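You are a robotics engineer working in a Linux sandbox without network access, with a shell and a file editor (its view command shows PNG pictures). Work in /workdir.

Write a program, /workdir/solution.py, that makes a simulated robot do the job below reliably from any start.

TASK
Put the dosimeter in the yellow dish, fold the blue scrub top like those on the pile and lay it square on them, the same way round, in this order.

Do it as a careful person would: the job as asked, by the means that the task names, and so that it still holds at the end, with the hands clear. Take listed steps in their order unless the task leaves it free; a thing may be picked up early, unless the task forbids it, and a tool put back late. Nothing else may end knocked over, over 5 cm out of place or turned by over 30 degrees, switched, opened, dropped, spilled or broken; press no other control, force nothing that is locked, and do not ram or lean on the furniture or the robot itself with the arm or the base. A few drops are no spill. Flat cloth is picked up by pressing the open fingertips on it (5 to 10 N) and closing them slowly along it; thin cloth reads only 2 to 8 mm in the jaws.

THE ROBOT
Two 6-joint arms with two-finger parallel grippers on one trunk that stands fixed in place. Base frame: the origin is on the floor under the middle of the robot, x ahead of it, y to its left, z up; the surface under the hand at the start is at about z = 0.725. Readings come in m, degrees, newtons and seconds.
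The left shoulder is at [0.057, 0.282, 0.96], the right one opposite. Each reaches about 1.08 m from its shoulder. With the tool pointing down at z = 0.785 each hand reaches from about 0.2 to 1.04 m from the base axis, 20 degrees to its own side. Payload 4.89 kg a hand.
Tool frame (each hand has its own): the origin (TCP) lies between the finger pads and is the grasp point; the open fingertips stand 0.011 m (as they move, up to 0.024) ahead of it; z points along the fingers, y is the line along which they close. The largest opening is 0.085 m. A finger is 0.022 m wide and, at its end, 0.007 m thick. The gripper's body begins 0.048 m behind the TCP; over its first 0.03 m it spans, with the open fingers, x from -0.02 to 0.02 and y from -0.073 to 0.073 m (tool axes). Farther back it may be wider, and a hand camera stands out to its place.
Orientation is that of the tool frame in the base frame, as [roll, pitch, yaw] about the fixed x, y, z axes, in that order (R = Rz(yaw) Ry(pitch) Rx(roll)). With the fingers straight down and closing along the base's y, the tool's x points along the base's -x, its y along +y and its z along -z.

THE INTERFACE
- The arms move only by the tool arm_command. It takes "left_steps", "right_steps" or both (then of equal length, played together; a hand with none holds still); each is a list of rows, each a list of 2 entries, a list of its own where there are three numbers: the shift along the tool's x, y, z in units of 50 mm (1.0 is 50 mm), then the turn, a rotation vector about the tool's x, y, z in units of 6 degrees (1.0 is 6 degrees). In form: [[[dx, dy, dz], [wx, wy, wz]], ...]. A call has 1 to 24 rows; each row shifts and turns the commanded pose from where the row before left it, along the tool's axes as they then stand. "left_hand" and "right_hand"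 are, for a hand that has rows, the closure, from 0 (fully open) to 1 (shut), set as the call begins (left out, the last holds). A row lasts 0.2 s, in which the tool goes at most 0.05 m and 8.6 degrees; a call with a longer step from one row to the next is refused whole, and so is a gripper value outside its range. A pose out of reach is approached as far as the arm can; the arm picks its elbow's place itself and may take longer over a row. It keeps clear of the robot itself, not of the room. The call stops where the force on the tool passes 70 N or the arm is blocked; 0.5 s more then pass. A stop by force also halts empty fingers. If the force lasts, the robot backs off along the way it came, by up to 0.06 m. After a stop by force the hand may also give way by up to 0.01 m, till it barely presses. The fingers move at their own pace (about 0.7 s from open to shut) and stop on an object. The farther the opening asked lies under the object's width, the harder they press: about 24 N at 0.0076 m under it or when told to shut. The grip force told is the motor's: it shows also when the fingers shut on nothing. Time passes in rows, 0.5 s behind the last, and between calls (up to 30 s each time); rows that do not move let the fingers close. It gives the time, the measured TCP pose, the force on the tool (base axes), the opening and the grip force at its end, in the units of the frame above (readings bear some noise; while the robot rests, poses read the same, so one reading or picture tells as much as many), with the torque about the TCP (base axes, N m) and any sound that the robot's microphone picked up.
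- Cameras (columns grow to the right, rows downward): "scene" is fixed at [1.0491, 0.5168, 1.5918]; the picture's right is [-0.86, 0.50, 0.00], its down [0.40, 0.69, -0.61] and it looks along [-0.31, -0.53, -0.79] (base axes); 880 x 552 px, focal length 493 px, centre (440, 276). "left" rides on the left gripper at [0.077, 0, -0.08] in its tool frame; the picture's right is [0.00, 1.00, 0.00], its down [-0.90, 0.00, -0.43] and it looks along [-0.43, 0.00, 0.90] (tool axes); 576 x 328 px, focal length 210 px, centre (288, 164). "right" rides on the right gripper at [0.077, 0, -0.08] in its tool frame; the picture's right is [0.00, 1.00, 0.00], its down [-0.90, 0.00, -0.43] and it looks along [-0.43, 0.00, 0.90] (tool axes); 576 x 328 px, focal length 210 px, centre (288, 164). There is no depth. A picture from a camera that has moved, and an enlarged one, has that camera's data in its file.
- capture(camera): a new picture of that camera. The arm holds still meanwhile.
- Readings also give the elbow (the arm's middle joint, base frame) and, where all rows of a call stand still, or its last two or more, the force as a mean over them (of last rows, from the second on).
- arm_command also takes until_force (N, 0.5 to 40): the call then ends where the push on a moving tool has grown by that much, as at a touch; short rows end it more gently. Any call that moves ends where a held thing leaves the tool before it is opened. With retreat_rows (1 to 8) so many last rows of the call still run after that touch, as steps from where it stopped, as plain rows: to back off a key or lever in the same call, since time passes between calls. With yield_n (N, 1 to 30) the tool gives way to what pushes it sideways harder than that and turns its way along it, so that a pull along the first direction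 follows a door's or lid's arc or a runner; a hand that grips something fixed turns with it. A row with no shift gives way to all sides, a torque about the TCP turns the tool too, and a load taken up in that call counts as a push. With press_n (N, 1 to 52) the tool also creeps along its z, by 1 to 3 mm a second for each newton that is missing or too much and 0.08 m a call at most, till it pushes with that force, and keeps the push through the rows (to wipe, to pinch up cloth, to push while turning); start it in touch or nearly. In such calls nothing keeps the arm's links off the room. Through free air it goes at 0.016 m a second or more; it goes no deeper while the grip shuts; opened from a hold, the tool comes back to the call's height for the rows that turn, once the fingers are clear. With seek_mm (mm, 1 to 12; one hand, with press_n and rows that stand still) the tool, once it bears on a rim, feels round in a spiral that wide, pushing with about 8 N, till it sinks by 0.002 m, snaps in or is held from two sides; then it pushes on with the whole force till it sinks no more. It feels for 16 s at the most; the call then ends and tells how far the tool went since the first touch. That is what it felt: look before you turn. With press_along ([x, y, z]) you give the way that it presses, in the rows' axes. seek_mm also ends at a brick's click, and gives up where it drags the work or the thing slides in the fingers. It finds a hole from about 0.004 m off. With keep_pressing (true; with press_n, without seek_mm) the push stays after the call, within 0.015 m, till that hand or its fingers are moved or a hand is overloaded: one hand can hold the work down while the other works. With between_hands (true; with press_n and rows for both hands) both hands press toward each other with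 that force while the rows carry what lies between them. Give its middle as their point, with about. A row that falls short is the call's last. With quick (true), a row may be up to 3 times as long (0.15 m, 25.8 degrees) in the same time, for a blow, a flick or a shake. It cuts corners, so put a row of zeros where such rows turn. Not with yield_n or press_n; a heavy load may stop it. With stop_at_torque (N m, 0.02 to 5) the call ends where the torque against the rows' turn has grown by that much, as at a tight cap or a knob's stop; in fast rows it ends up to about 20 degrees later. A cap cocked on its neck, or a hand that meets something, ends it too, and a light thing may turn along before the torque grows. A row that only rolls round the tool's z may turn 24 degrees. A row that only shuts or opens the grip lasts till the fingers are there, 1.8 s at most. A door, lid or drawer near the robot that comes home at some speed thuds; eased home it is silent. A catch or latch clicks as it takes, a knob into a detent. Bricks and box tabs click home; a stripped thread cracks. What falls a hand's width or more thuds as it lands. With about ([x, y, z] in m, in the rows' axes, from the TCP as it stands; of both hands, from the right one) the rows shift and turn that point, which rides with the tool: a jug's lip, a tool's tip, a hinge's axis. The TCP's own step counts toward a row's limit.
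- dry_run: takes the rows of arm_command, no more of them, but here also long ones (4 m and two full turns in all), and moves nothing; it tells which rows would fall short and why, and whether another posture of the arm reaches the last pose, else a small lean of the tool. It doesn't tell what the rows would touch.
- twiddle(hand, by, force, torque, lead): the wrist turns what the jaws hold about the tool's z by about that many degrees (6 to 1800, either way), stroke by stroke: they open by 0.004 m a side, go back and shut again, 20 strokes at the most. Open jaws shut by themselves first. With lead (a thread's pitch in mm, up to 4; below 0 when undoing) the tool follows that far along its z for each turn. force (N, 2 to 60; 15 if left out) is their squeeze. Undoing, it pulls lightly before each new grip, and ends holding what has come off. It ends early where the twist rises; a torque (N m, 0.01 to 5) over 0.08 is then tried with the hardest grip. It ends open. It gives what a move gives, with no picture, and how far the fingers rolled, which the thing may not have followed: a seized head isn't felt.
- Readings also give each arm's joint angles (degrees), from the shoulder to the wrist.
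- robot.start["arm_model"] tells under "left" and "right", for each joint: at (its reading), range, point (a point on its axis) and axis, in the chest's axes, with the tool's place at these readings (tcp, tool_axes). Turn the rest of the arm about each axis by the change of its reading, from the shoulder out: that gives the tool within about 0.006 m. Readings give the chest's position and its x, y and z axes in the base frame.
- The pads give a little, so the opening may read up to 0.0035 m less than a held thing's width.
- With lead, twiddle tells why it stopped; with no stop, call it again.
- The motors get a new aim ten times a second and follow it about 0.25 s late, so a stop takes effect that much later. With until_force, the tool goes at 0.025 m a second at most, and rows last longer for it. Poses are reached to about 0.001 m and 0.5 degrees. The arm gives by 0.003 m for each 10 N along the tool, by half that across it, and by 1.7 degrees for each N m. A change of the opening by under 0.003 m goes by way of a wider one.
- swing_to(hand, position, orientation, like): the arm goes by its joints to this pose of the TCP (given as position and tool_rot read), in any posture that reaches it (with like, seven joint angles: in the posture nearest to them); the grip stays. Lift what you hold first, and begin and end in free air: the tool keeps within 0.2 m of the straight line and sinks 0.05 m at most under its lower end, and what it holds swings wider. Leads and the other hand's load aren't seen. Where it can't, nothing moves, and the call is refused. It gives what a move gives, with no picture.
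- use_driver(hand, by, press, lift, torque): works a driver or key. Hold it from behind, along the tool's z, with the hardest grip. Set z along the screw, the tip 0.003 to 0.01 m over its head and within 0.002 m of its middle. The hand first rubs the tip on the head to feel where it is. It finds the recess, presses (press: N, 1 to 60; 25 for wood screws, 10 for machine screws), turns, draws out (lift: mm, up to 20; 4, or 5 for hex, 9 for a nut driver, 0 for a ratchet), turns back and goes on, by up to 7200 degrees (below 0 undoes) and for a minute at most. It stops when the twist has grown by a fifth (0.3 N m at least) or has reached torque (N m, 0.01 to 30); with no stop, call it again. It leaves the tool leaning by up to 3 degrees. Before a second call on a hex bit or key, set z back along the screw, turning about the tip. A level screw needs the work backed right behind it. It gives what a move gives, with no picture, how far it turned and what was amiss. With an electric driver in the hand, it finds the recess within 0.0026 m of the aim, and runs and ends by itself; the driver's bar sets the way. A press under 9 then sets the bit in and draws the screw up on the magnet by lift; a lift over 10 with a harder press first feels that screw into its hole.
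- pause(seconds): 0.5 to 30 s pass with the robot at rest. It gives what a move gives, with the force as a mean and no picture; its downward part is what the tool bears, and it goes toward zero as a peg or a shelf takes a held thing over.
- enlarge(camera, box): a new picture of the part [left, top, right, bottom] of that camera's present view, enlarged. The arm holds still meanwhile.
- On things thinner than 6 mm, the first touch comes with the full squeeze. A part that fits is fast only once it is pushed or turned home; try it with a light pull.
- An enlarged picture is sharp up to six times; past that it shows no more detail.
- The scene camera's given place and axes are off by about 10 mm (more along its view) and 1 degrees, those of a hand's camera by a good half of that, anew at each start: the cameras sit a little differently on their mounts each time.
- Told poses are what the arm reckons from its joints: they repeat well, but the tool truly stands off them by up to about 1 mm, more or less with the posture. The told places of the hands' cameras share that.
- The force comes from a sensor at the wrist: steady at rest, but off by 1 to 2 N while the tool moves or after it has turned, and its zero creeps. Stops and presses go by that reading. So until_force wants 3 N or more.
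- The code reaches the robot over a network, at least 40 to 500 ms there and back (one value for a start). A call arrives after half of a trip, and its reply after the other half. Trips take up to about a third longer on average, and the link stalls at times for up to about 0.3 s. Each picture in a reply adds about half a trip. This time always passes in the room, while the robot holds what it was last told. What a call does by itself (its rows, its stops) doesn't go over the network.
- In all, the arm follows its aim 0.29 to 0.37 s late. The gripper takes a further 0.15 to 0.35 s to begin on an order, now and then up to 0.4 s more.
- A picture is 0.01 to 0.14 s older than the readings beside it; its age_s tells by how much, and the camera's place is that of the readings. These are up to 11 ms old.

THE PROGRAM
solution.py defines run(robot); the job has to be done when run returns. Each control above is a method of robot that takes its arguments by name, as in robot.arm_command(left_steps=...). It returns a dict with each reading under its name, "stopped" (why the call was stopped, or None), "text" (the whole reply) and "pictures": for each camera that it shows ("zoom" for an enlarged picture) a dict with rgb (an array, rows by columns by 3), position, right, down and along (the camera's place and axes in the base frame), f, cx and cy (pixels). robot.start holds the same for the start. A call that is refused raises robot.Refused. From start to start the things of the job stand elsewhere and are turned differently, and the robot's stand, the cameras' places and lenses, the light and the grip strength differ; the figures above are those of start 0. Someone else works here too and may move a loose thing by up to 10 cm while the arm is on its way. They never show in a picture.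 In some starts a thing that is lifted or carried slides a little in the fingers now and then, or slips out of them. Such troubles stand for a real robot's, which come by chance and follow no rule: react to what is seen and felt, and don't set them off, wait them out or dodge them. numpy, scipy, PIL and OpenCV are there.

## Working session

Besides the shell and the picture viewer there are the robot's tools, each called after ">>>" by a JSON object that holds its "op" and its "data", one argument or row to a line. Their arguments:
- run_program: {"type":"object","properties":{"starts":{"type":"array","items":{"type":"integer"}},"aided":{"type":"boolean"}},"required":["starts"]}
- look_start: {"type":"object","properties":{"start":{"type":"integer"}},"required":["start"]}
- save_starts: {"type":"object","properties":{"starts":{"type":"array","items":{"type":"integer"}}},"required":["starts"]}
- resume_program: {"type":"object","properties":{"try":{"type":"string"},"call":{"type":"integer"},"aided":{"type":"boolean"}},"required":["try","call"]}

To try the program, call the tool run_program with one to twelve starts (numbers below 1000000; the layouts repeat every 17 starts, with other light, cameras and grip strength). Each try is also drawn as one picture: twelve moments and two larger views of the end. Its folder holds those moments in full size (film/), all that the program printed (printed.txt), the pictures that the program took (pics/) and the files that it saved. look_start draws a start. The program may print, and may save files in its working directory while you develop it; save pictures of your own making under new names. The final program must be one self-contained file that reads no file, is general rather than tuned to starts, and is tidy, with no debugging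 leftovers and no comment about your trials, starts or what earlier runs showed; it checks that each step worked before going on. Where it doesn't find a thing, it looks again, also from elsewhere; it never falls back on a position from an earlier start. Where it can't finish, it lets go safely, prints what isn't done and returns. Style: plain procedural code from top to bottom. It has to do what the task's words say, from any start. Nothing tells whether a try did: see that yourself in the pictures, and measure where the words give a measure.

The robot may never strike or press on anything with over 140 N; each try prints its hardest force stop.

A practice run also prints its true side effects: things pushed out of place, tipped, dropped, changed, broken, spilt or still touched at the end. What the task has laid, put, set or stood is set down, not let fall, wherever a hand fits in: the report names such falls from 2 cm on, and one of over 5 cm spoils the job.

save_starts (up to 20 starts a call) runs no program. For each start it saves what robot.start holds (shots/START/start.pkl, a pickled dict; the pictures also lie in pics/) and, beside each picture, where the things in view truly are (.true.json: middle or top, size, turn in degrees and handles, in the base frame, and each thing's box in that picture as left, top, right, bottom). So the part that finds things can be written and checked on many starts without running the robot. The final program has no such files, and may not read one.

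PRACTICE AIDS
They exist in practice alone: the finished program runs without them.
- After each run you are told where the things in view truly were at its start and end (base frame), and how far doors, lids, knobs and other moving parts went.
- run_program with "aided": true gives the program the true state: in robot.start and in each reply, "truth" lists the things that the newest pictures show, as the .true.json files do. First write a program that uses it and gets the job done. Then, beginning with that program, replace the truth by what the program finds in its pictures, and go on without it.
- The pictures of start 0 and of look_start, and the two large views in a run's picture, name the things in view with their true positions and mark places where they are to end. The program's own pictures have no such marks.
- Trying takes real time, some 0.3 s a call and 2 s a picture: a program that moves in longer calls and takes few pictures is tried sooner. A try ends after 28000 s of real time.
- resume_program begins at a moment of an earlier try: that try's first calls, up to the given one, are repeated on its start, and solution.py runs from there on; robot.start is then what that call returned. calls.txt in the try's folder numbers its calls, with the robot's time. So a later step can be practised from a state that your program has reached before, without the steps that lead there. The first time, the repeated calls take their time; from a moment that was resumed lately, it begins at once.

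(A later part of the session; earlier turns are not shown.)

```bash
cd /workdir/dev; cat b_see.py
```

```text
# ---------------------------------------------------------------- the bench and the cloth in pictures

PILE_HEIGHT = 0.039
CELL = 0.002
GRID = np.stack(np.meshgrid(np.arange(0.4, 1.3, CELL), np.arange(-0.9, 1.1, CELL), indexing="ij"), -1)

# Half of the top's edge, from the back of the neck round to the hem: (across, down from the neck points).
HALF_TOP = np.array([(0, 0.016), (0.04, 0.012), (0.074, 0), (0.086, 0.015), (0.14, 0.039), (0.2, 0.068),
                     (0.36, 0.186), (0.255, 0.297), (0.22, 0.272), (0.225, 0.665), (0, 0.665)])
FRONT_NECKLINE = np.array([(0, 0.108), (0.026, 0.103), (0.053, 0.084), (0.074, 0.054)])
TOP_LENGTH, HALF_BODY, HALF_SPAN = HALF_TOP[-1, 1], HALF_TOP[-2, 0], HALF_TOP[6, 0]


def blueness(rgb):
    red, _, blue = cv2.GaussianBlur(rgb.astype(np.float32), (0, 0), 0.6).transpose(2, 0, 1)
    return (blue - red) / (blue + red + 12)


def sample(view, image, points, z):
    """The image's values where these points of the level plane at height z show in the view."""
    points = np.concatenate([points, np.full_like(points[..., :1], z)], -1)
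    pixels = to_pixels(view, points).astype(np.float32)
    return cv2.remap(image.astype(np.float32), pixels, None, cv2.INTER_LINEAR)


def in_picture(view, points, z):
    pixels = to_pixels(view, np.concatenate([points, np.full_like(points[..., :1], z)], -1))
    return np.all((pixels > 3) & (pixels < np.array(view["rgb"].shape[1::-1]) - 4), -1)


def cloth_map(view, z):
    blue = blueness(view["rgb"])
    return sample(view, blue - np.percentile(blue, 35), GRID, z) > 0.13


def to_cells(points):
    return np.round((np.asarray(points) - GRID[0, 0])[..., ::-1] / CELL).astype(np.int32)


def resampled(line, step):
    along = np.append(0, np.cumsum(np.linalg.norm(np.diff(line, axis=0), axis=1)))
    return np.stack([np.interp(np.arange(0, along[-1], step), along, column) for column in line.T], -1)


def outlines(mask):
    """The anticlockwise outlines of a map's large patches, the largest first."""
    mask = cv2.morphologyEx(mask.astype(np.uint8), cv2.MORPH_CLOSE, np.ones((3, 3)))
    found = []
    for contour in sorted(cv2.findContours(mask, cv2.RETR_EXTERNAL, cv2.CHAIN_APPROX_NONE)[0],
                          key=cv2.contourArea, reverse=True):
        if cv2.contourArea(contour) * CELL ** 2 > 0.02:
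            line = ndimage.gaussian_filter1d(GRID[contour[:, 0, 1], contour[:, 0, 0]], 1.0, axis=0, mode="wrap")
            found.append(resampled(np.vstack([line, line[:1]]), CELL))
    return found


def frame(degrees):
    """Rows: the way across a garment (to the left when its collar is ahead) and the way down it."""
    return np.array([unit(degrees + 90), -unit(degrees)])


def place(garment, points):
    return garment["origin"] + np.asarray(points) @ frame(garment["heading"])


def local(garment, points):
    return (np.asarray(points) - garment["origin"]) @ frame(garment["heading"]).T


def first_step(view, lines):
    """The size and the number of the first of these lines on the bench along which the brightness steps sharply."""
    shades = sample(view, np.log(cv2.GaussianBlur(view["rgb"].mean(2), (0, 0), 0.8) + 8), lines, TABLE)
    seen = in_picture(view, lines, TABLE)
    steps = np.abs(np.median((shades[4:] - shades[:-4]) * (seen[4:] & seen[:-4]), axis=1))
    peaks = np.flatnonzero((steps > 0.04) & (steps == ndimage.maximum_filter1d(steps, 15)))
    return (steps[peaks[0]], peaks[0] + 2) if len(peaks) else (0.0, 0)


def find_bench(view):
    """The bench's near edge as x = slope y + x0 and the y of its left end, or None."""
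    pile = corners(state["pile"])
    ys, slopes = view["position"][1] + np.linspace(-0.3, 0.3, 61), np.linspace(-0.09, 0.09, 19)
    xs = pile[:, 0].min() - np.arange(-0.01, 0.3, 0.002)
    steps = [first_step(view, np.stack(np.broadcast_arrays(xs[:, None] + slope * (ys - ys.mean()), ys), -1))
             for slope in slopes]
    (sharpness, number), slope = max(zip(steps, slopes))
    edge = {"origin": np.array([xs[number], ys.mean()]), "heading": -np.degrees(slope)}
    lines = place(edge, np.stack(np.meshgrid(np.arange(0.1, 0.8, 0.003), np.linspace(-0.13, -0.02, 23), indexing="ij"), -1))
    end_sharpness, number = first_step(view, lines)
    if not (sharpness and end_sharpness):
        return None
    return {"slope": slope, "x0": edge["origin"] @ [1, -slope], "end": lines[number, :, 1].mean()}


def bench_edge(y):
    return state["bench"]["slope"] * y + state["bench"]["x0"]


def fit_rectangle(outline, degrees):
    """The rectangle, headed about this way, that the middle parts of the outline's four sides follow."""
    box = {"origin": (outline.min(0) + outline.max(0)) / 2, "heading": degrees}
    for _ in range(3):
        points = local(box, outline)
        low, high = points.min(0), points.max(0)
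        share = (points - low) / (high - low)
        sides = [points[(np.abs(share[:, 1] - 0.55) < 0.33) & (np.abs(share[:, 0] - k) < 0.5)] for k in (0, 1)]
        ends = [points[(np.abs(share[:, 0] - 0.5) < 0.2) & (np.abs(share[:, 1] - k) < 0.5)] for k in (0, 1)]
        (right, left), (top, bottom) = [np.median(s[:, 0]) for s in sides], [np.median(e[:, 1]) for e in ends]
        top -= HALF_TOP[1, 1]
        slope = np.mean([np.polyfit(side[:, 1], side[:, 0], 1)[0] for side in sides])
        box = {"origin": place(box, [(left + right) / 2, top]), "heading": box["heading"] - np.degrees(slope),
               "width": left - right, "length": bottom - top}
    return box


def find_pile(view):
    """The blue patch that is a rectangle of a folded garment's size, or None."""
    z = TABLE + 0.5 * PILE_HEIGHT
    for outline in outlines(cloth_map(view, z)):
        _, size, angle = cv2.minAreaRect(outline.astype(np.float32))
        if (0.24 < min(size) < 0.35 and 0.33 < max(size) < 0.45 and in_picture(view, outline, z).all()
                and cv2.contourArea(outline.astype(np.float32)) > 0.86 * size[0] * size[1]):
            return fit_rectangle(outline, wrap(angle if size[0] > size[1] else angle + 90, 180))
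    return None


def corners(box, margin=0.0):
    half, bottom = box["width"] / 2 + margin, box["length"] + margin
    return place(box, [(half, -margin), (half, bottom), (-half, bottom), (-half, -margin)])


def find_loose_cloth(view):
    """The outline of the cloth beside the pile, or None."""
    mask = cloth_map(view, TABLE + 0.004).astype(np.uint8)
    foot = corners(state["pile"], 0.012)
    top = to_level(view, to_pixels(view, np.column_stack([foot, [TABLE + PILE_HEIGHT] * 4])), TABLE)
    cv2.fillConvexPoly(mask, cv2.convexHull(to_cells(np.vstack([foot, top]))), 0)
    return next(iter(outlines(mask)), None)


def directions(line, reach, mode="wrap"):
    index = np.arange(len(line))
    way = np.take(line, index + reach, 0, mode=mode) - np.take(line, index - reach, 0, mode=mode)
    return way / np.maximum(np.linalg.norm(way, axis=1, keepdims=True), 1e-9)


PATTERN = resampled(np.vstack([HALF_TOP, HALF_TOP[-2::-1] * [-1, 1]]), 0.004)
PATTERN_WAYS = directions(PATTERN, 1)
OUT, DOWN = np.abs(PATTERN[:, 0]), PATTERN[:, 1]
PARTS = {"collar": (OUT < 0.1) & (DOWN < 0.1), "shoulder": (OUT >= 0.1) & (OUT < 0.21) & (DOWN < 0.1),
         "sleeve": (OUT >= 0.21) & (DOWN < 0.3), "flank": (OUT > 0.2) & (DOWN > 0.3) & (DOWN < 0.5),
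         "corner": np.hypot(OUT - HALF_BODY, DOWN - TOP_LENGTH) < 0.1}


def on_bench(outline):
    """The part of an outline that is not hanging over the bench's edge, and its directions."""
    kept = outline[:, 0] > bench_edge(outline[:, 1]) - 0.035
    return outline[kept], directions(outline, 2)[kept]


def snap(top, outline, weight, slack):
    """The top's place moved till its weighted edge follows the outline, with how well each bit of the edge does."""
    points, ways = on_bench(outline)
    tree, top = cKDTree(points), dict(top)
    for widen in (2.5, 2.0, 1.5, 1.2, 1.0, 1.0, 1.0):
        edge = place(top, PATTERN)
        distance, nearest = tree.query(edge)
        alike = np.sum(PATTERN_WAYS @ frame(top["heading"]) * ways[nearest], 1)
        fit = np.exp(-(distance / slack / widen) ** 2 - 10 * (1 - alike) / widen)
        normal = ways[nearest] @ [[0, 1], [-1, 0]]
        rows = np.column_stack([normal, np.sum((edge - top["origin"]) * ways[nearest], 1)])
        gaps = np.sum((points[nearest] - edge) * normal, 1)
        trusted = rows.T * fit * weight
        step = np.linalg.solve(trusted @ rows + np.diag([0.3, 0.3, 0.02]), trusted @ gaps)
        top.update(origin=top["origin"] + step[:2], heading=wrap(top["heading"] + np.degrees(step[2])))
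    return dict(top, fit=fit, score=float(fit @ weight) * 0.004)


def fit_top(seen):
    """The place of a flat top, headed to the right, whose near edge the most of the seen outline follows."""
    points, ways = (each[::3] for each in on_bench(seen["outline"]))
    weight = np.select([PARTS["collar"], PATTERN[:, 0] > 0, DOWN < 0.3], [2.0, 0.0, 1.3], 0.4)
    guesses = []
    for degrees in range(-164, -48, 4):
        found, own = np.nonzero(ways @ (PATTERN_WAYS @ frame(degrees)).T > 0.96)
        origins = points[found] - PATTERN[own] @ frame(degrees)
        votes, xs, ys = np.histogram2d(*origins.T, [np.arange(0.4, 1.3, 0.008), np.arange(-0.6, 1.1, 0.008)],
                                       weights=weight[own])
        votes = ndimage.gaussian_filter(votes, 1.0)
        row, column = np.unravel_index(votes.argmax(), votes.shape)
        guesses.append((votes.max(), {"origin": np.array([xs[row], ys[column]]) + 0.004, "heading": degrees}))
    guesses = sorted(guesses, key=lambda guess: -guess[0])[:14]
    return max((snap(seen | top, seen["outline"], weight, 0.014) for _, top in guesses), key=lambda top: top["score"])


def find_neckline(view, top, z):
    """The top's place moved to where the dark seam of its front neckline shows, or None."""
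    seam = resampled(np.vstack([FRONT_NECKLINE[:0:-1] * [-1, 1], FRONT_NECKLINE]), 0.003)
    outward = directions(seam, 3, "clip") @ [[0, 1], [-1, 0]]
    shifts = np.array(list(itertools.product(np.arange(-0.039, 0.04, 0.0015), repeat=2)))
    seams = np.vstack([seam * [narrowed, 1] + shifts[:, None] for narrowed in (1.0, 0.89)])
    blur = 0.0013 * view["f"] / length(np.append(top["origin"], z) - view["position"])
    shades = cv2.GaussianBlur(np.log(view["rgb"][..., 1:].mean(2) + 1), (0, 0), blur)
    on, beside = (sample(view, shades, place(top, seams + out * outward), z) for out in (0, 0.007))
    contrasts = np.median(ndimage.gaussian_filter1d(beside - on, 2, axis=1), axis=1)
    if contrasts.max() < 0.07:
        return None
    return dict(top, origin=place(top, shifts[contrasts.argmax() % len(shifts)]))
```

```bash
cd /workdir/dev; cat c_dosimeter.py; cat dbg.py; cat e11.py; cat build.sh
```

```text
# ---------------------------------------------------------------- looking round, and the dosimeter

LABEL_Z = TABLE + DOSIMETER_HEIGHT
SEARCH_SPOTS = (("right", (0.82, -0.3), 0), ("left", (0.8, 0.15), 0), ("right", (0.8, -0.1), 70),
                ("left", (0.8, -0.1), -70), ("right", (0.85, -0.6), -40), ("left", (0.85, 0.5), 40))
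MOUNT_VIEWS = ((0, 0.45, (0, -0.1)), (80, 0.4, (-0.7, -0.2)), (80, 0.24, (0, -0.3)),
               (0, 0.24, (0, -0.1)), (-80, 0.24, (0, -0.3)), (-80, 0.4, (0.7, -0.2)))


def view_from(hand, pose):
    """Take this hand to the pose and the other one, if it is free, out of the way, and look."""
    ways = {hand: pose} if state["holding"] else {OTHER[hand]: rest_pose(OTHER[hand]), hand: pose}
    if move(ways, BRISK, {each: FULL_OPENING for each in ways}):
        for each in ways:
            move({each: ways[each]})
    return look(hand)


def search(finder, name):
    """Look over the bench from one place after another until the finder finds its thing."""
    for hand, spot, yaw in SEARCH_SPOTS:
        view = view_from(hand, viewing_pose(hand, np.append(spot, TABLE), 0.58, yaw, spot=(0, -0.14)))
        found = finder(view)
        if found is None:
            found = finder(look_closer(hand, view, np.append(spot, TABLE), 0.2))
        if found is not None:
            return found
    raise Trouble(f"the {name} is nowhere to be seen")


def locate(hand, finder, name, last_seen, distance):
    """Find a thing from right above, beginning where it was last seen."""
    for yaw in (0, 50, -50, 0):
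        target = np.append((last_seen or search(finder, name))["centre"], LABEL_Z)
        view = view_from(hand, viewing_pose(hand, target, distance, bearing(hand, target) + yaw, spot=(0, -0.25)))
        last_seen = finder(view)
        if last_seen and length(last_seen["centre"] - target[:2]) < 0.05:
            return last_seen
    raise Trouble(f"the {name} cannot be made out")


def calibrate(hand, dosimeter):
    """Learn how the hand's camera sits on its mount from how the dosimeter shows from several sides."""
    for turn in (0, 20, -20):
        dosimeter = locate(hand, find_dosimeter, "dosimeter", dosimeter, 0.28)
        target = np.append(dosimeter["centre"], LABEL_Z)
        sightings = []
        for yaw, distance, spot in MOUNT_VIEWS:
            view = view_from(hand, viewing_pose(hand, target, distance, bearing(hand, target) + yaw + turn, spot=spot))
            picture = raw_close_up(hand, view, target, 0.09)
            view = corrected(picture, state["mount"][hand])
            found = find_dosimeter(view)
            if found:
                sightings.append((picture, to_pixels(view, np.append(found["centre"], LABEL_Z))))

        def misses(guess):
            angles = [(to_pixels(corrected(picture, guess[:6]), np.append(guess[6:], LABEL_Z)) - pixel) / picture["f"]
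                      for picture, pixel in sightings]
            return np.concatenate([np.ravel(angles) / 0.002, guess[:3] / 0.006, guess[3:6] / 0.01])

        if len(sightings) >= 5:
            fit = least_squares(misses, np.append(np.zeros(6), target[:2]))
            if np.abs(fit.fun[:-6]).max() < 3:
                state["mount"][hand] = fit.x[:6]
                break
    return dosimeter


def lower_until_touch(hand, pose):
    """Come down on the pose and a little beyond it; gives how far over it the touch came."""
    move({hand: shifted(pose, dz=-0.004)}, 0.04, until_force=4)
    return pose_of(hand)[2] - pose[2]


def carry_dosimeter(hand, grip, across, target, floor):
    """Take the dosimeter at this grip, carry it just clear of the pile and set it down at the target."""
    clear = PILE_HEIGHT + 0.009
    move({hand: [above(hand, grip, 0.1), shifted(grip, dz=0.035)]}, opening={hand: across + 0.026})
    if move({hand: grip}, 0.05, until_force=6):
        move({hand: above(hand, grip, 0.1)})
        return
    set_fingers({hand: 0.0})
    if abs(reading(hand, "finger_gap") - across) < 0.008:
        turn = bearing(hand, target) - bearing(hand, grip)
        end = tip_pose(np.append(target, 0), grip[5] + turn, length(grip[3:5]) * unit(heading(grip[3:5]) + turn))
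        end[2] = grip[2]
        if not move({hand: [shifted(grip, dz=clear)] * 3 + [shifted(end, dz=clear)] * 2}, 0.18):
            if lower_until_touch(hand, shifted(end, dz=floor)) > 0.013:
                move({hand: [shifted(end, dz=clear)] * 3 + [shifted(grip, dz=clear)] * 2}, 0.18)
                lower_until_touch(hand, grip)
    set_fingers({hand: across + 0.012})
    move({hand: [above(hand, pose_of(hand), height) for height in (0.03, 0.1)]})


def grip_on_dosimeter(hand, dosimeter):
    """The pose to take the dosimeter in, and its width between the fingers."""
    choices = grip_choices(hand, dosimeter["centre"], TABLE + 0.003, dosimeter["along"] + 90, (0, 90))
    grip = best_poses({hand: choices})[hand]
    return grip, DOSIMETER_SIZE[int(abs(wrap(grip[5] - dosimeter["along"], 180)) > 45)]


def put_dosimeter_in_dish(dosimeter):
    dish = None
    for _ in range(8):
        dish = locate("right", find_dish, "dish", dish, 0.3)
        if holds_dosimeter(look("right"), dish):
            return
        dosimeter = locate("right", find_dosimeter, "dosimeter", dosimeter, 0.25)
        try:
            carry_dosimeter("right", *grip_on_dosimeter("right", dosimeter), dish["centre"], DISH_FLOOR)
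        except OutOfReach:
            move({"right": rest_pose("right")}, BRISK)
            x, y = dosimeter["centre"]
            nearer = np.array([max(x - 0.15, bench_edge(y) + 0.06), y])
            carry_dosimeter("left", *grip_on_dosimeter("left", dosimeter), nearer, 0.0)
    raise Trouble("the dosimeter does not get into the dish")


# ---- DEBUG
import time, pickle, json, traceback
T0 = time.time()
np.set_printoptions(precision=3, suppress=True, linewidth=200, legacy='1.25')
def log(*a):
    with open('log.txt', 'a') as f:
        print('[%6.1f %5.0f]' % (state['reply']['t'], time.time() - T0), *a, file=f)
def bump():
    state['calls'] = state.get('calls', 0) + 1
    return state['calls']
_command, _raw_close_up, _corrected = command, raw_close_up, corrected
def command(rows, opening=None, **options):
    t0 = time.time(); s0 = state['reply']['t']
    st = _command(rows, opening, **options)
    r = state['reply']
    log('call%d %dr %.1fs' % (bump(), len(next(iter(rows.values()))), r['t'] - s0),
        ' '.join('%s %s F%s g%.4f' % (h[0], np.round(pose_of(h), 3).tolist()[:3] + np.round(pose_of(h)[3:]).astype(int).tolist(), r[h + '_force'], r[h + '_finger_gap']) for h in rows), options or '', 'STOP ' + st if st else '')
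    if st: log('   TEXT', r['text'][:400].replace('\n', ' | '))
    return st
def keep(picture, camera, r):
    n = bump()
    for t in r.get('truth') or []:
        state.setdefault('truth', {})[t['name']] = t
    top = [t for t in r.get('truth') or [] if t['name'] == 'blue scrub top' and state.get('cloth')]
    log('pic%d' % n, camera, *[(t['own_corners'], t['neck'], t['lies_open'], t['top_z']) for t in top])
    small = dict(picture, rgb=cv2.imencode('.png', picture['rgb'])[1])
    pickle.dump({'picture': small, 'camera': camera, 'state': {k: v for k, v in state.items() if k not in ('robot', 'reply')}}, open('v%03d_%s.pkl' % (n, camera), 'wb'))
    return picture
def raw_picture(camera):
    r = state["robot"].capture(camera=camera)
    return keep(r["pictures"][camera], camera, r)
def raw_close_up(camera, *a):
    return keep(_raw_close_up(camera, *a), camera + 'Z', {})
def peek(why):
    log('peek', why); raw_picture('scene')
def traced(name):
    f = globals()[name]
    def g(*a, **k):
        short = lambda x: {k: short(v) for k, v in x.items() if k not in ('rgb', 'axes', 'view')} if isinstance(x, dict) else '..' if isinstance(x, np.ndarray) and x.size > 12 else round(x, 3) if isinstance(x, float) else [short(v) for v in x] if isinstance(x, (tuple, list)) else x
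        log('>>', name, *short(a))
        r = f(*a, **k)
        log('<<', name, short(r))
        return r
    globals()[name] = g
for _n in TRACE if 'TRACE' in globals() else 'locate calibrate holds_dosimeter carry_dosimeter lower_until_touch look_at_cloth draw_out drag_over_edge hang_before_bench drag_flat far_edge fit_top near_sleeve open_out spread_from_sleeves spread_from_hem fold_in_two measure_folded push_pile put_down look_for_neckline take_hem_corner fold_up_hem folded_length turn_over lay_on_pile pinch tauten find_pile find_bench_edge'.split():
    if _n in globals(): traced(_n)
def begin(robot):
    state.update(holding=set(), robot=robot, reply=robot.start, mount={c: np.zeros(6) for c in ('left', 'right', 'scene')})
    state['truth'] = {}
    for t in reversed(robot.start.get('truth') or []):
        state['truth'][t['name']] = t
LAYOUTS = {0: [0.847, -0.222], 1: [0.854, -0.203], 2: [0.815, -0.097], 3: [0.82, -0.289], 4: [0.786, -0.095], 5: [0.927, -0.194], 7: [0.822, -0.468], 8: [0.793, -0.143], 9: [0.912, -0.308], 10: [0.854, -0.153], 12: [0.833, -0.094], 13: [0.828, -0.488], 14: [0.871, -0.14], 15: [0.785, -0.094], 6: [0.87, -0.21], 11: [0.9, -0.17], 16: [0.86, -0.075]}
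def variant(table):
    c = place(state['pile'], (0, 0.18))
    k = min(table, key=lambda k: length(c - LAYOUTS[k]))
    state.update(table[k]); log('variant', k, table[k])

def side_views():
    middle = np.append(place(state['pile'], (0, 0.18)), TABLE + PILE_HEIGHT)
    view = look_closer('right', look_at_pile(), middle, 0.25); look_closer('scene', look('scene'), middle, 0.25)
    find_neckline(view, state['pile'], TABLE + 0.055)
    log('FINAL', state['truth'].get('blue scrub top'))
    here = pose_of('right')
    for dx, dy in ((-0.03, 0.08), (-0.03, -0.08)):
        look_closer('right', view_from('right', shifted(here, dx, dy)), middle, 0.25)
def job(robot):
    state['pile'] = search(find_pile, 'pile')
    dosimeter = calibrate('right', calibrate('left', None))
    put_dosimeter_in_dish(dosimeter)
    state['pile'] = find_pile(look_at_pile())
    state['edge'] = np.array([0, 0.6])
    state['cloth'] = True
    state['edge'] = find_bench_edge(view_from('left', make_pose([0.58, pile_side() + 0.42], TABLE + 0.5, 0, (3, 0))))
    for toward in (-153, -90, 130):
        try:
            spread_from_sleeves(open_out(tip_toward(look_at_cloth()['outline'], toward)))
            spread_from_hem()
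            fold = fold_in_two()
            bring_pile_in_reach()
            lay_on_pile(*measure_folded(fold))
            side_views()
            if "pile's place" in state:
                put_pile_back(); find_pile(look_at_pile()); look_closer('scene', look('scene'), np.append(place(state['pile'], (0, 0.18)), TABLE + PILE_HEIGHT), 0.25)
            return
        except Trouble as e:
            log('TROUBLE', traceback.format_exc()); print(e)
            peek('trouble')
            put_down()
            if time.time() - T0 > 1300: return
def run(robot):
    begin(robot)
    try:
        job(robot)
    except Exception:
        log(traceback.format_exc())
        print(traceback.format_exc()[-100:])
#!/bin/sh
cd /workdir/dev; cat a_base.py b_see.py c_dosimeter.py d_cloth.py dbg.py "$@" > ../solution.py; python3 -m pyflakes ../solution.py 2>/dev/null; python3 -m py_compile ../solution.py
```

```bash
cd /workdir/dev; cat d_cloth.py
```

```text
# ---------------------------------------------------------------- holding cloth

NARROW, WIDE = 0.035, 0.06
ANY_WAY = (0, -20, 20, -40, 40, -60, 60, 90)
REACH = np.array([(0.1, 1.025), (0.2, 1.078), (0.3, 1.088), (0.4, 1.072), (0.6, 1.02), (0.8, 0.915)])


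def pile_side():
    """Where the stretch of bench begins that both hands reach and the pile leaves free."""
    return max(corners(state["pile"])[:, 1].max(), -0.06)


def tips():
    return {hand: tip_of(pose_of(hand)) for hand in HANDS if hand in state["holding"]}


def facing(points):
    """The direction ahead of the line between the left and the right hand's place."""
    return wrap(heading(points["left"] - points["right"]) - 90) if len(points) == 2 else 0.0


def span_of(points):
    return length(points["left"][:2] - points["right"][:2])


def within_reach(hand, point):
    """The point, drawn in toward the arm's foot as far as the hand's reach at that height asks."""
    out = point[:2] - FOOT[hand]
    return np.append(FOOT[hand] + out * min(np.interp(point[2] - TABLE, *REACH.T) / length(out), 1), point[2])


def stations_between(first, last):
    """Places for the fingertips on their way, in reach and no farther apart than the cloth between them allows."""
    turn = facing(last) - facing(first)
    count = int(np.ceil(max(*(length(last[hand] - first[hand]) / 0.19 for hand in last), abs(turn) / 28, 1)))
    for share in np.linspace(0, 1, count + 1)[1:]:
        points = {hand: first[hand] + share * (last[hand] - first[hand]) for hand in last}
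        if len(points) == 2:
            middle, span = sum(points.values()) / 2, span_of(first) + share * (span_of(last) - span_of(first))
            for hand, point in points.items():
                point[:2] = middle[:2] + span / 2 * unit(facing(first) + share * turn + 90 * SIDE[hand])
            for _ in range(30):
                pull = (points["left"] - points["right"]) * max(1 - span / span_of(points), 0) / 2
                points = {hand: within_reach(hand, point - SIDE[hand] * pull) for hand, point in points.items()}
        yield {hand: within_reach(hand, point) for hand, point in points.items()}


def check_hold():
    for hand in state["holding"]:
        if reading(hand, "finger_gap") < 0.0009:
            raise Trouble(f"the {hand} hand has no hold on the cloth")


def carry(stations, speed=0.24, turns=None, last_lean=(0.0, 0.0)):
    """Take the fingertips that hold the cloth through stations; the fingers turn with the line between the hands."""
    steps = [tips()]
    for station in stations:
        steps += stations_between(steps[-1], {hand: np.add(point, [0, 0, TABLE]) for hand, point in station.items()})
    ways = {hand: [pose_of(hand)] for hand in steps[0]}
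    for number, points in enumerate(steps[1:], 1):
        turned = {hand: facing(points) - facing(steps[0]) + (turns or {}).get(hand, 0) * min(2 * number / len(steps), 1)
                  for hand in points}
        lean = np.multiply(last_lean, max(number + 3 - len(steps), 0) / 2)
        choices = {hand: carry_choices(hand, point, ways[hand][0][5] + turned[hand], lean) for hand, point in points.items()}
        for hand, pose in best_poses(choices).items():
            ways[hand].append(pose)
    stopped = move({hand: way[1:] for hand, way in ways.items()}, speed)
    check_hold()
    if stopped:
        raise Trouble(f"the cloth could not be carried: {stopped}")


def pinch(spots, opening=NARROW, turns=ANY_WAY, roll_to_come=0.0, level=TABLE):
    """Press each named hand's fingertips on the cloth at its (place, closing direction) and close them."""
    level -= 0.012 * (opening / FULL_OPENING) ** 3
    grips = best_poses({hand: grip_choices(hand, point, level, closing, turns, roll_to_come)
                        for hand, (point, closing) in spots.items()})
    move({hand: above(hand, grip, 0.13) for hand, grip in grips.items()}, BRISK, {hand: opening for hand in grips})
    stopped = move({hand: [shifted(grip, dz=dz) for dz in (0.035, 0.014, 0.004, 0)] for hand, grip in grips.items()})
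    if stopped:
        raise Trouble(f"the fingers do not get down to the cloth: {stopped}")
    for width in np.linspace(opening, 0, 1 + round(opening / 0.03))[1:]:
        set_fingers({hand: width for hand in grips}, 2, press_n=7)
    state["holding"] |= set(grips)
    check_hold()


def let_go(*hands):
    """Open these hands, draw them back along their fingers and lift them."""
    ways = {}
    for hand in hands:
        back = shifted(pose_of(hand), *(-0.04 * tool_axes(pose_of(hand))[:, 2]))
        ways[hand] = [pose_of(hand)] * 4 + [(pose_of(hand) + back) / 2, back, above(hand, back, 0.1)]
    move(ways, opening={hand: NARROW for hand in hands})
    state["holding"] -= set(hands)


# ---------------------------------------------------------------- spreading and folding

FOLDED, HEM_TO_FOLD = 0.37, 0.285


def look_at_cloth():
    """The loose cloth's outline, with the view and the hand that took it."""
    hand = "right" if "left" in state["holding"] else "left"
    y = pile_side() + (0.42 if hand == "left" else 0.14)
    pose = make_pose([bench_edge(y) + 0.02, y], TABLE + 0.54, 0, (9, 0))
    while not reachable(hand, pose):
        pose[3:5] += 2 * unit(bearing(hand, pose) + 25)
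    view = view_from(hand, pose)
    outline = find_loose_cloth(view)
    if outline is None:
        raise Trouble("the scrub top is nowhere to be seen")
    return {"outline": outline, "view": view, "hand": hand}


def look_for_neckline(top, z):
    closer = look_closer(top["hand"], top["view"], np.append(place(top, (0, 0.07)), z), 0.14)
    return find_neckline(closer, top, z)


def inside_tip(outline, index, depth=0.024):
    """A place just inside the outline at a tip, and the direction in which the tip points."""
    pointing = wrap(heading(directions(outline, 20)[index]) - 90)
    return outline[index] - depth * unit(pointing), pointing


def tip_toward(outline, degrees):
    """The tip of the outline, on the bench and in the left hand's reach, that lies farthest in this direction."""
    usable = (np.linalg.norm(outline - FOOT["left"], axis=1) < 1.02) & (outline[:, 0] > bench_edge(outline[:, 1]))
    return inside_tip(outline, np.argmax(np.where(usable, outline @ unit(degrees), -np.inf)))


def first_on_cloth(outline, hand, points, depth=0.02):
    """The first of these points that lies this deep in the outline, on the bench and in the hand's reach."""
    contour = (outline * 1000).astype(np.float32)
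    for point in points:
        if (cv2.pointPolygonTest(contour, point * 1000, True) > depth * 1000
                and length(point - FOOT[hand]) < 1.0 and point[0] > bench_edge(point[1]) + 0.02):
            return point
    raise OutOfReach(f"the {hand} hand finds no place to take the top")


def draw_out(pointing):
    """Lift the cloth clear with the left hand and lay it down at full length; gives the tip at its other end."""
    tail, way = np.array([bench_edge(pile_side()) + 0.11, pile_side() + 0.08]), unit(70)
    turn = wrap(70 - pointing)
    if abs(pose_of("left")[5] + turn) > 140:
        turn -= 360 * np.sign(turn)
    carry([{"left": (*(tips()["left"][:2] + tail) / 2, 0.4)}, {"left": (*(tail - 0.08 * way), 0.8)}], 0.33,
          {"left": np.clip(turn, -140 - pose_of("left")[5], 140 - pose_of("left")[5])})
    carry([{"left": (*(tail + 0.44 * way), 0.17)}, {"left": (*(tail + 0.72 * way), 0.02)}])
    outline = look_at_cloth()["outline"]
    return inside_tip(outline, np.argmax(np.linalg.norm(outline - tips()["left"][:2], axis=1)))


def farthest(hand, y, up):
    """The greatest x that the hand's fingertips get to at this y and this height over the bench."""
    return FOOT[hand][0] + np.sqrt(np.interp(up, *REACH.T) ** 2 - (y - FOOT[hand][1]) ** 2)


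def hang_before_bench(up):
    """Lift the cloth till it hangs before the bench, and stretch it between the hands; gives their span."""
    ys = {"right": pile_side() + 0.11, "left": pile_side() + 0.11 + span_of(tips()) - 0.01}
    carry([{hand: (*tip[:2], up / 3) for hand, tip in tips().items()},
           {hand: (bench_edge(y) - 0.12, y, up) for hand, y in ys.items()}], 0.33)
    away = tips()["right"] - tips()["left"]
    move({"right": shifted(pose_of("right"), *(0.14 * away / length(away)))}, 0.03, until_force=3)
    check_hold()
    return 0.97 * span_of(tips())


def drag_over_edge(span, depth):
    """Draw this much of the hanging cloth over the bench's edge, which smooths it, and lower the hands."""
    ys = {"right": pile_side() + 0.065, "left": pile_side() + 0.065 + span}
    first, drawn, last = {}, {}, {}
    for hand, y in ys.items():
        choices = [(bench_edge(y) + depth - 0.7 * (up - 0.03), y, up) for up in np.arange(0.05, 0.5, 0.01)]
        first[hand] = (bench_edge(y) - 0.04, y, 0.2)
        drawn[hand] = next(point for point in choices if point[0] < farthest(hand, *point[1:]))
        last[hand] = (min(bench_edge(y) + depth, farthest(hand, y, 0) - 0.02), y, 0.015)
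    carry([first, drawn, drawn, last])


def drag_flat(span, depth):
    """Draw the hanging cloth over the bench's edge with low hands; gives the middle between them, headed back."""
    y = pile_side() + 0.065
    right = np.array([min(bench_edge(y) + depth, farthest("right", y, 0) - 0.01), y])
    slant = -np.degrees(min(2 * (bench_edge(y) + depth - right[0]), 0.08) / span)
    ends = {"right": right, "left": right + span * unit(90 + slant)}
    way = ends["left"][0] - bench_edge(ends["left"][1])
    carry([{hand: (*(end - back * unit(slant)), up) for hand, end in ends.items()}
           for back, up in ((way + 0.06, 0.12), (way - 0.05, 0.06), (0.04, 0.04), (0, 0.012))])
    return {"origin": sum(tips().values())[:2] / 2, "heading": facing(tips()) + 180}


def near_sleeve(top, hand):
    """The outermost place on the top's near sleeve or shoulder that this hand can pinch, and the way its edge runs."""
    line = [(-out, np.interp(out, *HALF_TOP[2:7].T) + inside)
            for out in np.arange(0.3, 0.14, -0.01) for inside in (0.02, 0.026, 0.032, 0.038)]
    return first_on_cloth(top["outline"], hand, place(top, line)), top["heading"] + 58


def open_out(tip):
    """Work the cloth until its collar and one sleeve lie flat and face up, the other sleeve in the right hand."""
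    pinch({"left": tip})
    pinch({"right": draw_out(tip[1])})
    for _ in range(3):
        drag_over_edge(hang_before_bench(0.6), 0.54)
        let_go("left")
        top = fit_top(look_at_cloth())
        if top["score"] < 0.52:
            break
        if look_for_neckline(top, TABLE + 0.004):
            return top
        too_far = length(place(top, (-0.22, 0.11)) - FOOT["right"]) - 0.97
        if too_far > 0:
            x, y, _ = tips()["right"]
            carry([{"right": (x, y, 0.08)}, {"right": (x, y - 0.03 - 1.5 * too_far, PILE_HEIGHT + 0.025)}])
            top = fit_top(look_at_cloth())
        let_go("right")
        pinch({"right": near_sleeve(top, "right")})
        x, y, _ = tips()["right"]
        carry([{"right": (x + 0.1, y - 0.18, 0.1)}])
        pinch({"left": tip_toward(look_at_cloth()["outline"], 70)})
    raise Trouble("the top does not open out")


def spread_from_sleeves(top):
    """Lay the top face down with its hem toward the robot, and take it by the hem's corners."""
    pinch({"left": near_sleeve(top, "left")})
    span = hang_before_bench(0.62)
    drag_over_edge(span, TOP_LENGTH + 0.055 - np.interp(span / 2, *HALF_TOP[2:7].T))
    let_go(*HANDS)
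    outline = look_at_cloth()["outline"]
    ends = {hand: outline[np.argmax(outline @ unit(153 * SIDE[hand]))] for hand in HANDS}
    log("hem", ends, span_of(ends))
    if abs(span_of(ends) - 2 * HALF_BODY) > 0.09:
        raise Trouble("the top's hem does not lie open")
    inward = {hand: unit(facing(ends) - 53 * SIDE[hand]) for hand in HANDS}
    pinch({hand: (first_on_cloth(outline, hand, end + np.outer(np.arange(0.034, 0.06, 0.003), inward[hand]), 0.016),
                  facing(ends) + 90) for hand, end in ends.items()})


def far_edge(top, outline):
    """The top's frame set on the middle of the straight edge that lies about at its origin, and that edge's length."""
    points = local(top, outline)
    edge = points[(np.abs(points[:, 0]) < 0.16) & (np.abs(points[:, 1]) < 0.09)]
    if len(edge) < 100:
        raise Trouble("the top does not lie where it was laid")
    slope, down = np.polyfit(*edge.T, 1)
    top = {"origin": place(top, (0, down)), "heading": top["heading"] + np.degrees(slope)}
    points = local(top, outline)
    across = points[points[:, 1] > -0.06, 0]
    return dict(top, origin=place(top, ((across.min() + across.max()) / 2, 0)), width=np.ptp(across))


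def spread_from_hem():
    """Lay the top's lower part face up and flat, and take it at both ends of the line that it is folded on."""
    hem = drag_flat(hang_before_bench(0.72), 0.43)
    let_go("left")
    outline = look_at_cloth()["outline"]
    hem = far_edge(hem, outline)
    if abs(hem["width"] - 2 * HALF_BODY) > 0.08:
        raise Trouble("the top does not lie flat from its hem")
    for hand in HANDS:
        line = [(-SIDE[hand] * out, -HEM_TO_FOLD) for out in np.arange(0.27, 0.12, -0.003)]
        spot = first_on_cloth(outline, hand, place(hem, line))
        if hand in state["holding"]:
            let_go(hand)
        pinch({hand: (spot, hem["heading"])})


def fold_in_two():
    """Lay the top face up, collar toward the robot, with its lower part under it; gives its fold's place."""
    fold = drag_flat(hang_before_bench(0.44), FOLDED + 0.015)
    let_go(*HANDS)
    return fold


def measure_folded(fold):
    """The half folded top's place by its neckline, and the place of its fold."""
    seen = look_at_cloth()
    fold = far_edge(fold, seen["outline"])
    top = look_for_neckline(dict(seen, origin=place(fold, (0, -FOLDED)), heading=fold["heading"]), TABLE + 0.012)
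    if top is None:
        raise Trouble("the collar does not show on the half folded top")
    aside, down = local(fold, top["origin"])
    log("folded", aside, down, fold)
    if abs(aside) > 0.035 or abs(down + FOLDED) > 0.03 or abs(fold["width"] - 2 * HALF_BODY - 0.02) > 0.06:
        raise Trouble("the top is not folded straight")
    return dict(top, length=-down), fold


# ---------------------------------------------------------------- the pile

def look_at_pile():
    middle = np.append(place(state["pile"], (0, state["pile"]["length"] / 2)), TABLE + PILE_HEIGHT)
    return view_from("right", viewing_pose("right", middle, 0.5, 0, (-8, 0), (0, -0.12)))


def push_pile(distance):
    """Slide the pile to its left, or to its right if the distance is negative, by its lowest garment."""
    pile, side = state["pile"], np.sign(distance)
    way = unit(pile["heading"] + 90 * side)
    point = place(pile, (-side * (pile["width"] / 2 + 0.009), pile["length"] / 2 + 0.005))
    for ahead in range(0, 22, 3):
        z = TABLE - 0.001 + 0.6 * WIDE * np.radians(ahead)
        touch = tip_pose(np.append(point, z), pile["heading"] - 90 * side, 22 * way + ahead * unit(pile["heading"]))
        if reachable("right", shifted(touch, *(-0.02 * way))) and reachable("right", shifted(touch, *(abs(distance) * way))):
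            break
    first = shifted(touch, *(-0.014 * way))
    over = shifted(first, *(-0.008 * way), 0.035)
    move({"right": [above("right", shifted(over, *(-0.02 * way)), 0.12), over]}, opening={"right": WIDE})
    if not move({"right": first}, 0.04, until_force=4):
        move({"right": shifted(touch, *(abs(distance) * way))}, 0.05)
    back = shifted(pose_of("right"), *(-0.014 * way))
    move({"right": [back, above("right", shifted(back, *(-0.02 * way)), 0.12)]}, 0.1)
    state["pile"] = dict(pile, origin=pile["origin"] + way * max((back - first)[:2] @ way, 0))


def bring_pile_in_reach():
    """Look where the pile is, and slide it toward the left hand until that reaches its right edge."""
    for _ in range(4):
        pile = state["pile"] = find_pile(look_at_pile()) or state["pile"]
        shifts = np.arange(0, 0.4, 0.005)
        corner = place(pile, np.outer(shifts, (1, 0)) + (0.022 - pile["width"] / 2, pile["length"] - 0.023))
        lacking = shifts[np.argmax(np.linalg.norm(corner - FOOT["left"], axis=1) < REACH[:, 1].max())]
        if lacking == 0:
            return
        state.setdefault("pile's place", pile["origin"])
        push_pile(lacking + 0.035)
    raise Trouble("the pile does not come into the left hand's reach")


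def put_pile_back():
    if "pile's place" in state:
        push_pile(local(state["pile"], state["pile's place"])[0])


def lay_on_pile(top, fold):
    """Take the top along one of its long fold lines, and lay it on the pile with both sides folded under."""
    pile = state["pile"]
    half = pile["width"] / 2
    spots = {"left": place(fold, (half + 0.01, -0.026)), "right": place(top, (half + 0.01, 0.085))}
    pinch({hand: (spot, top["heading"] + 90) for hand, spot in spots.items()}, WIDE,
          (0, -15, 15, -30, 30, -45, 45), 190, TABLE + 0.002)
    downs = {"left": (pile["length"] + top["length"]) / 2 - 0.026}
    downs["right"] = downs["left"] - span_of(spots)

    def station(along, up):
        return {hand: (*place(pile, (along - half, down)), PILE_HEIGHT + up) for hand, down in downs.items()}

    flank, end = half + 0.01 + HALF_BODY - WIDE / 2, 2 * half - 0.021
    carry([{hand: (x, y + 0.05, 0.12) for hand, (x, y, _) in tips().items()},
           {hand: (x, y + 0.12, 0.3) for hand, (x, y, _) in tips().items()},
           {hand: (x, y + 0.12, flank + 0.2) for hand, (x, y, _) in tips().items()},
           station(0.23, flank + 0.18)], turns={"right": min(-28 - pose_of("right")[5], 0)})
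    peek("hang")
    carry([station(0.23, flank + 0.14), station(0.1, flank + 0.06), station(0.047, flank), station(-0.013, flank - 0.06)], 0.2)
    peek("bottom")
    carry([station(-0.008, flank - 0.085), station(0.025, end - 0.022), station(end / 2, end / 2), station(end - 0.04, 0.045), station(end, 0.022)], 0.2,
          last_lean=45 * unit(pile["heading"] - 90))
    peek("laid")
    let_go(*HANDS)


def put_down():
    """Bring whatever the hands hold over the free part of the bench, lower it and let go."""
    state["holding"] = {hand for hand in state["holding"] if reading(hand, "finger_gap") >= 0.0009}
    for hand in set(HANDS) - state["holding"]:
        lift = np.clip(TABLE + 0.14 - pose_of(hand)[2], 0, 0.1)
        move({hand: [above(hand, pose_of(hand), lift), rest_pose(hand)]}, opening={hand: NARROW})
    if state["holding"]:
        if any(tip[2] > TABLE + 0.08 for tip in tips().values()):
            ys = {hand: pile_side() + 0.3 + 0.15 * SIDE[hand] for hand in state["holding"]}
            carry([{hand: (bench_edge(y) + inward, y, up) for hand, y in ys.items()}
                   for inward, up in ((0, 0.72), (0.2, 0.6), (0.25, 0.05))])
        let_go(*state["holding"])
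```

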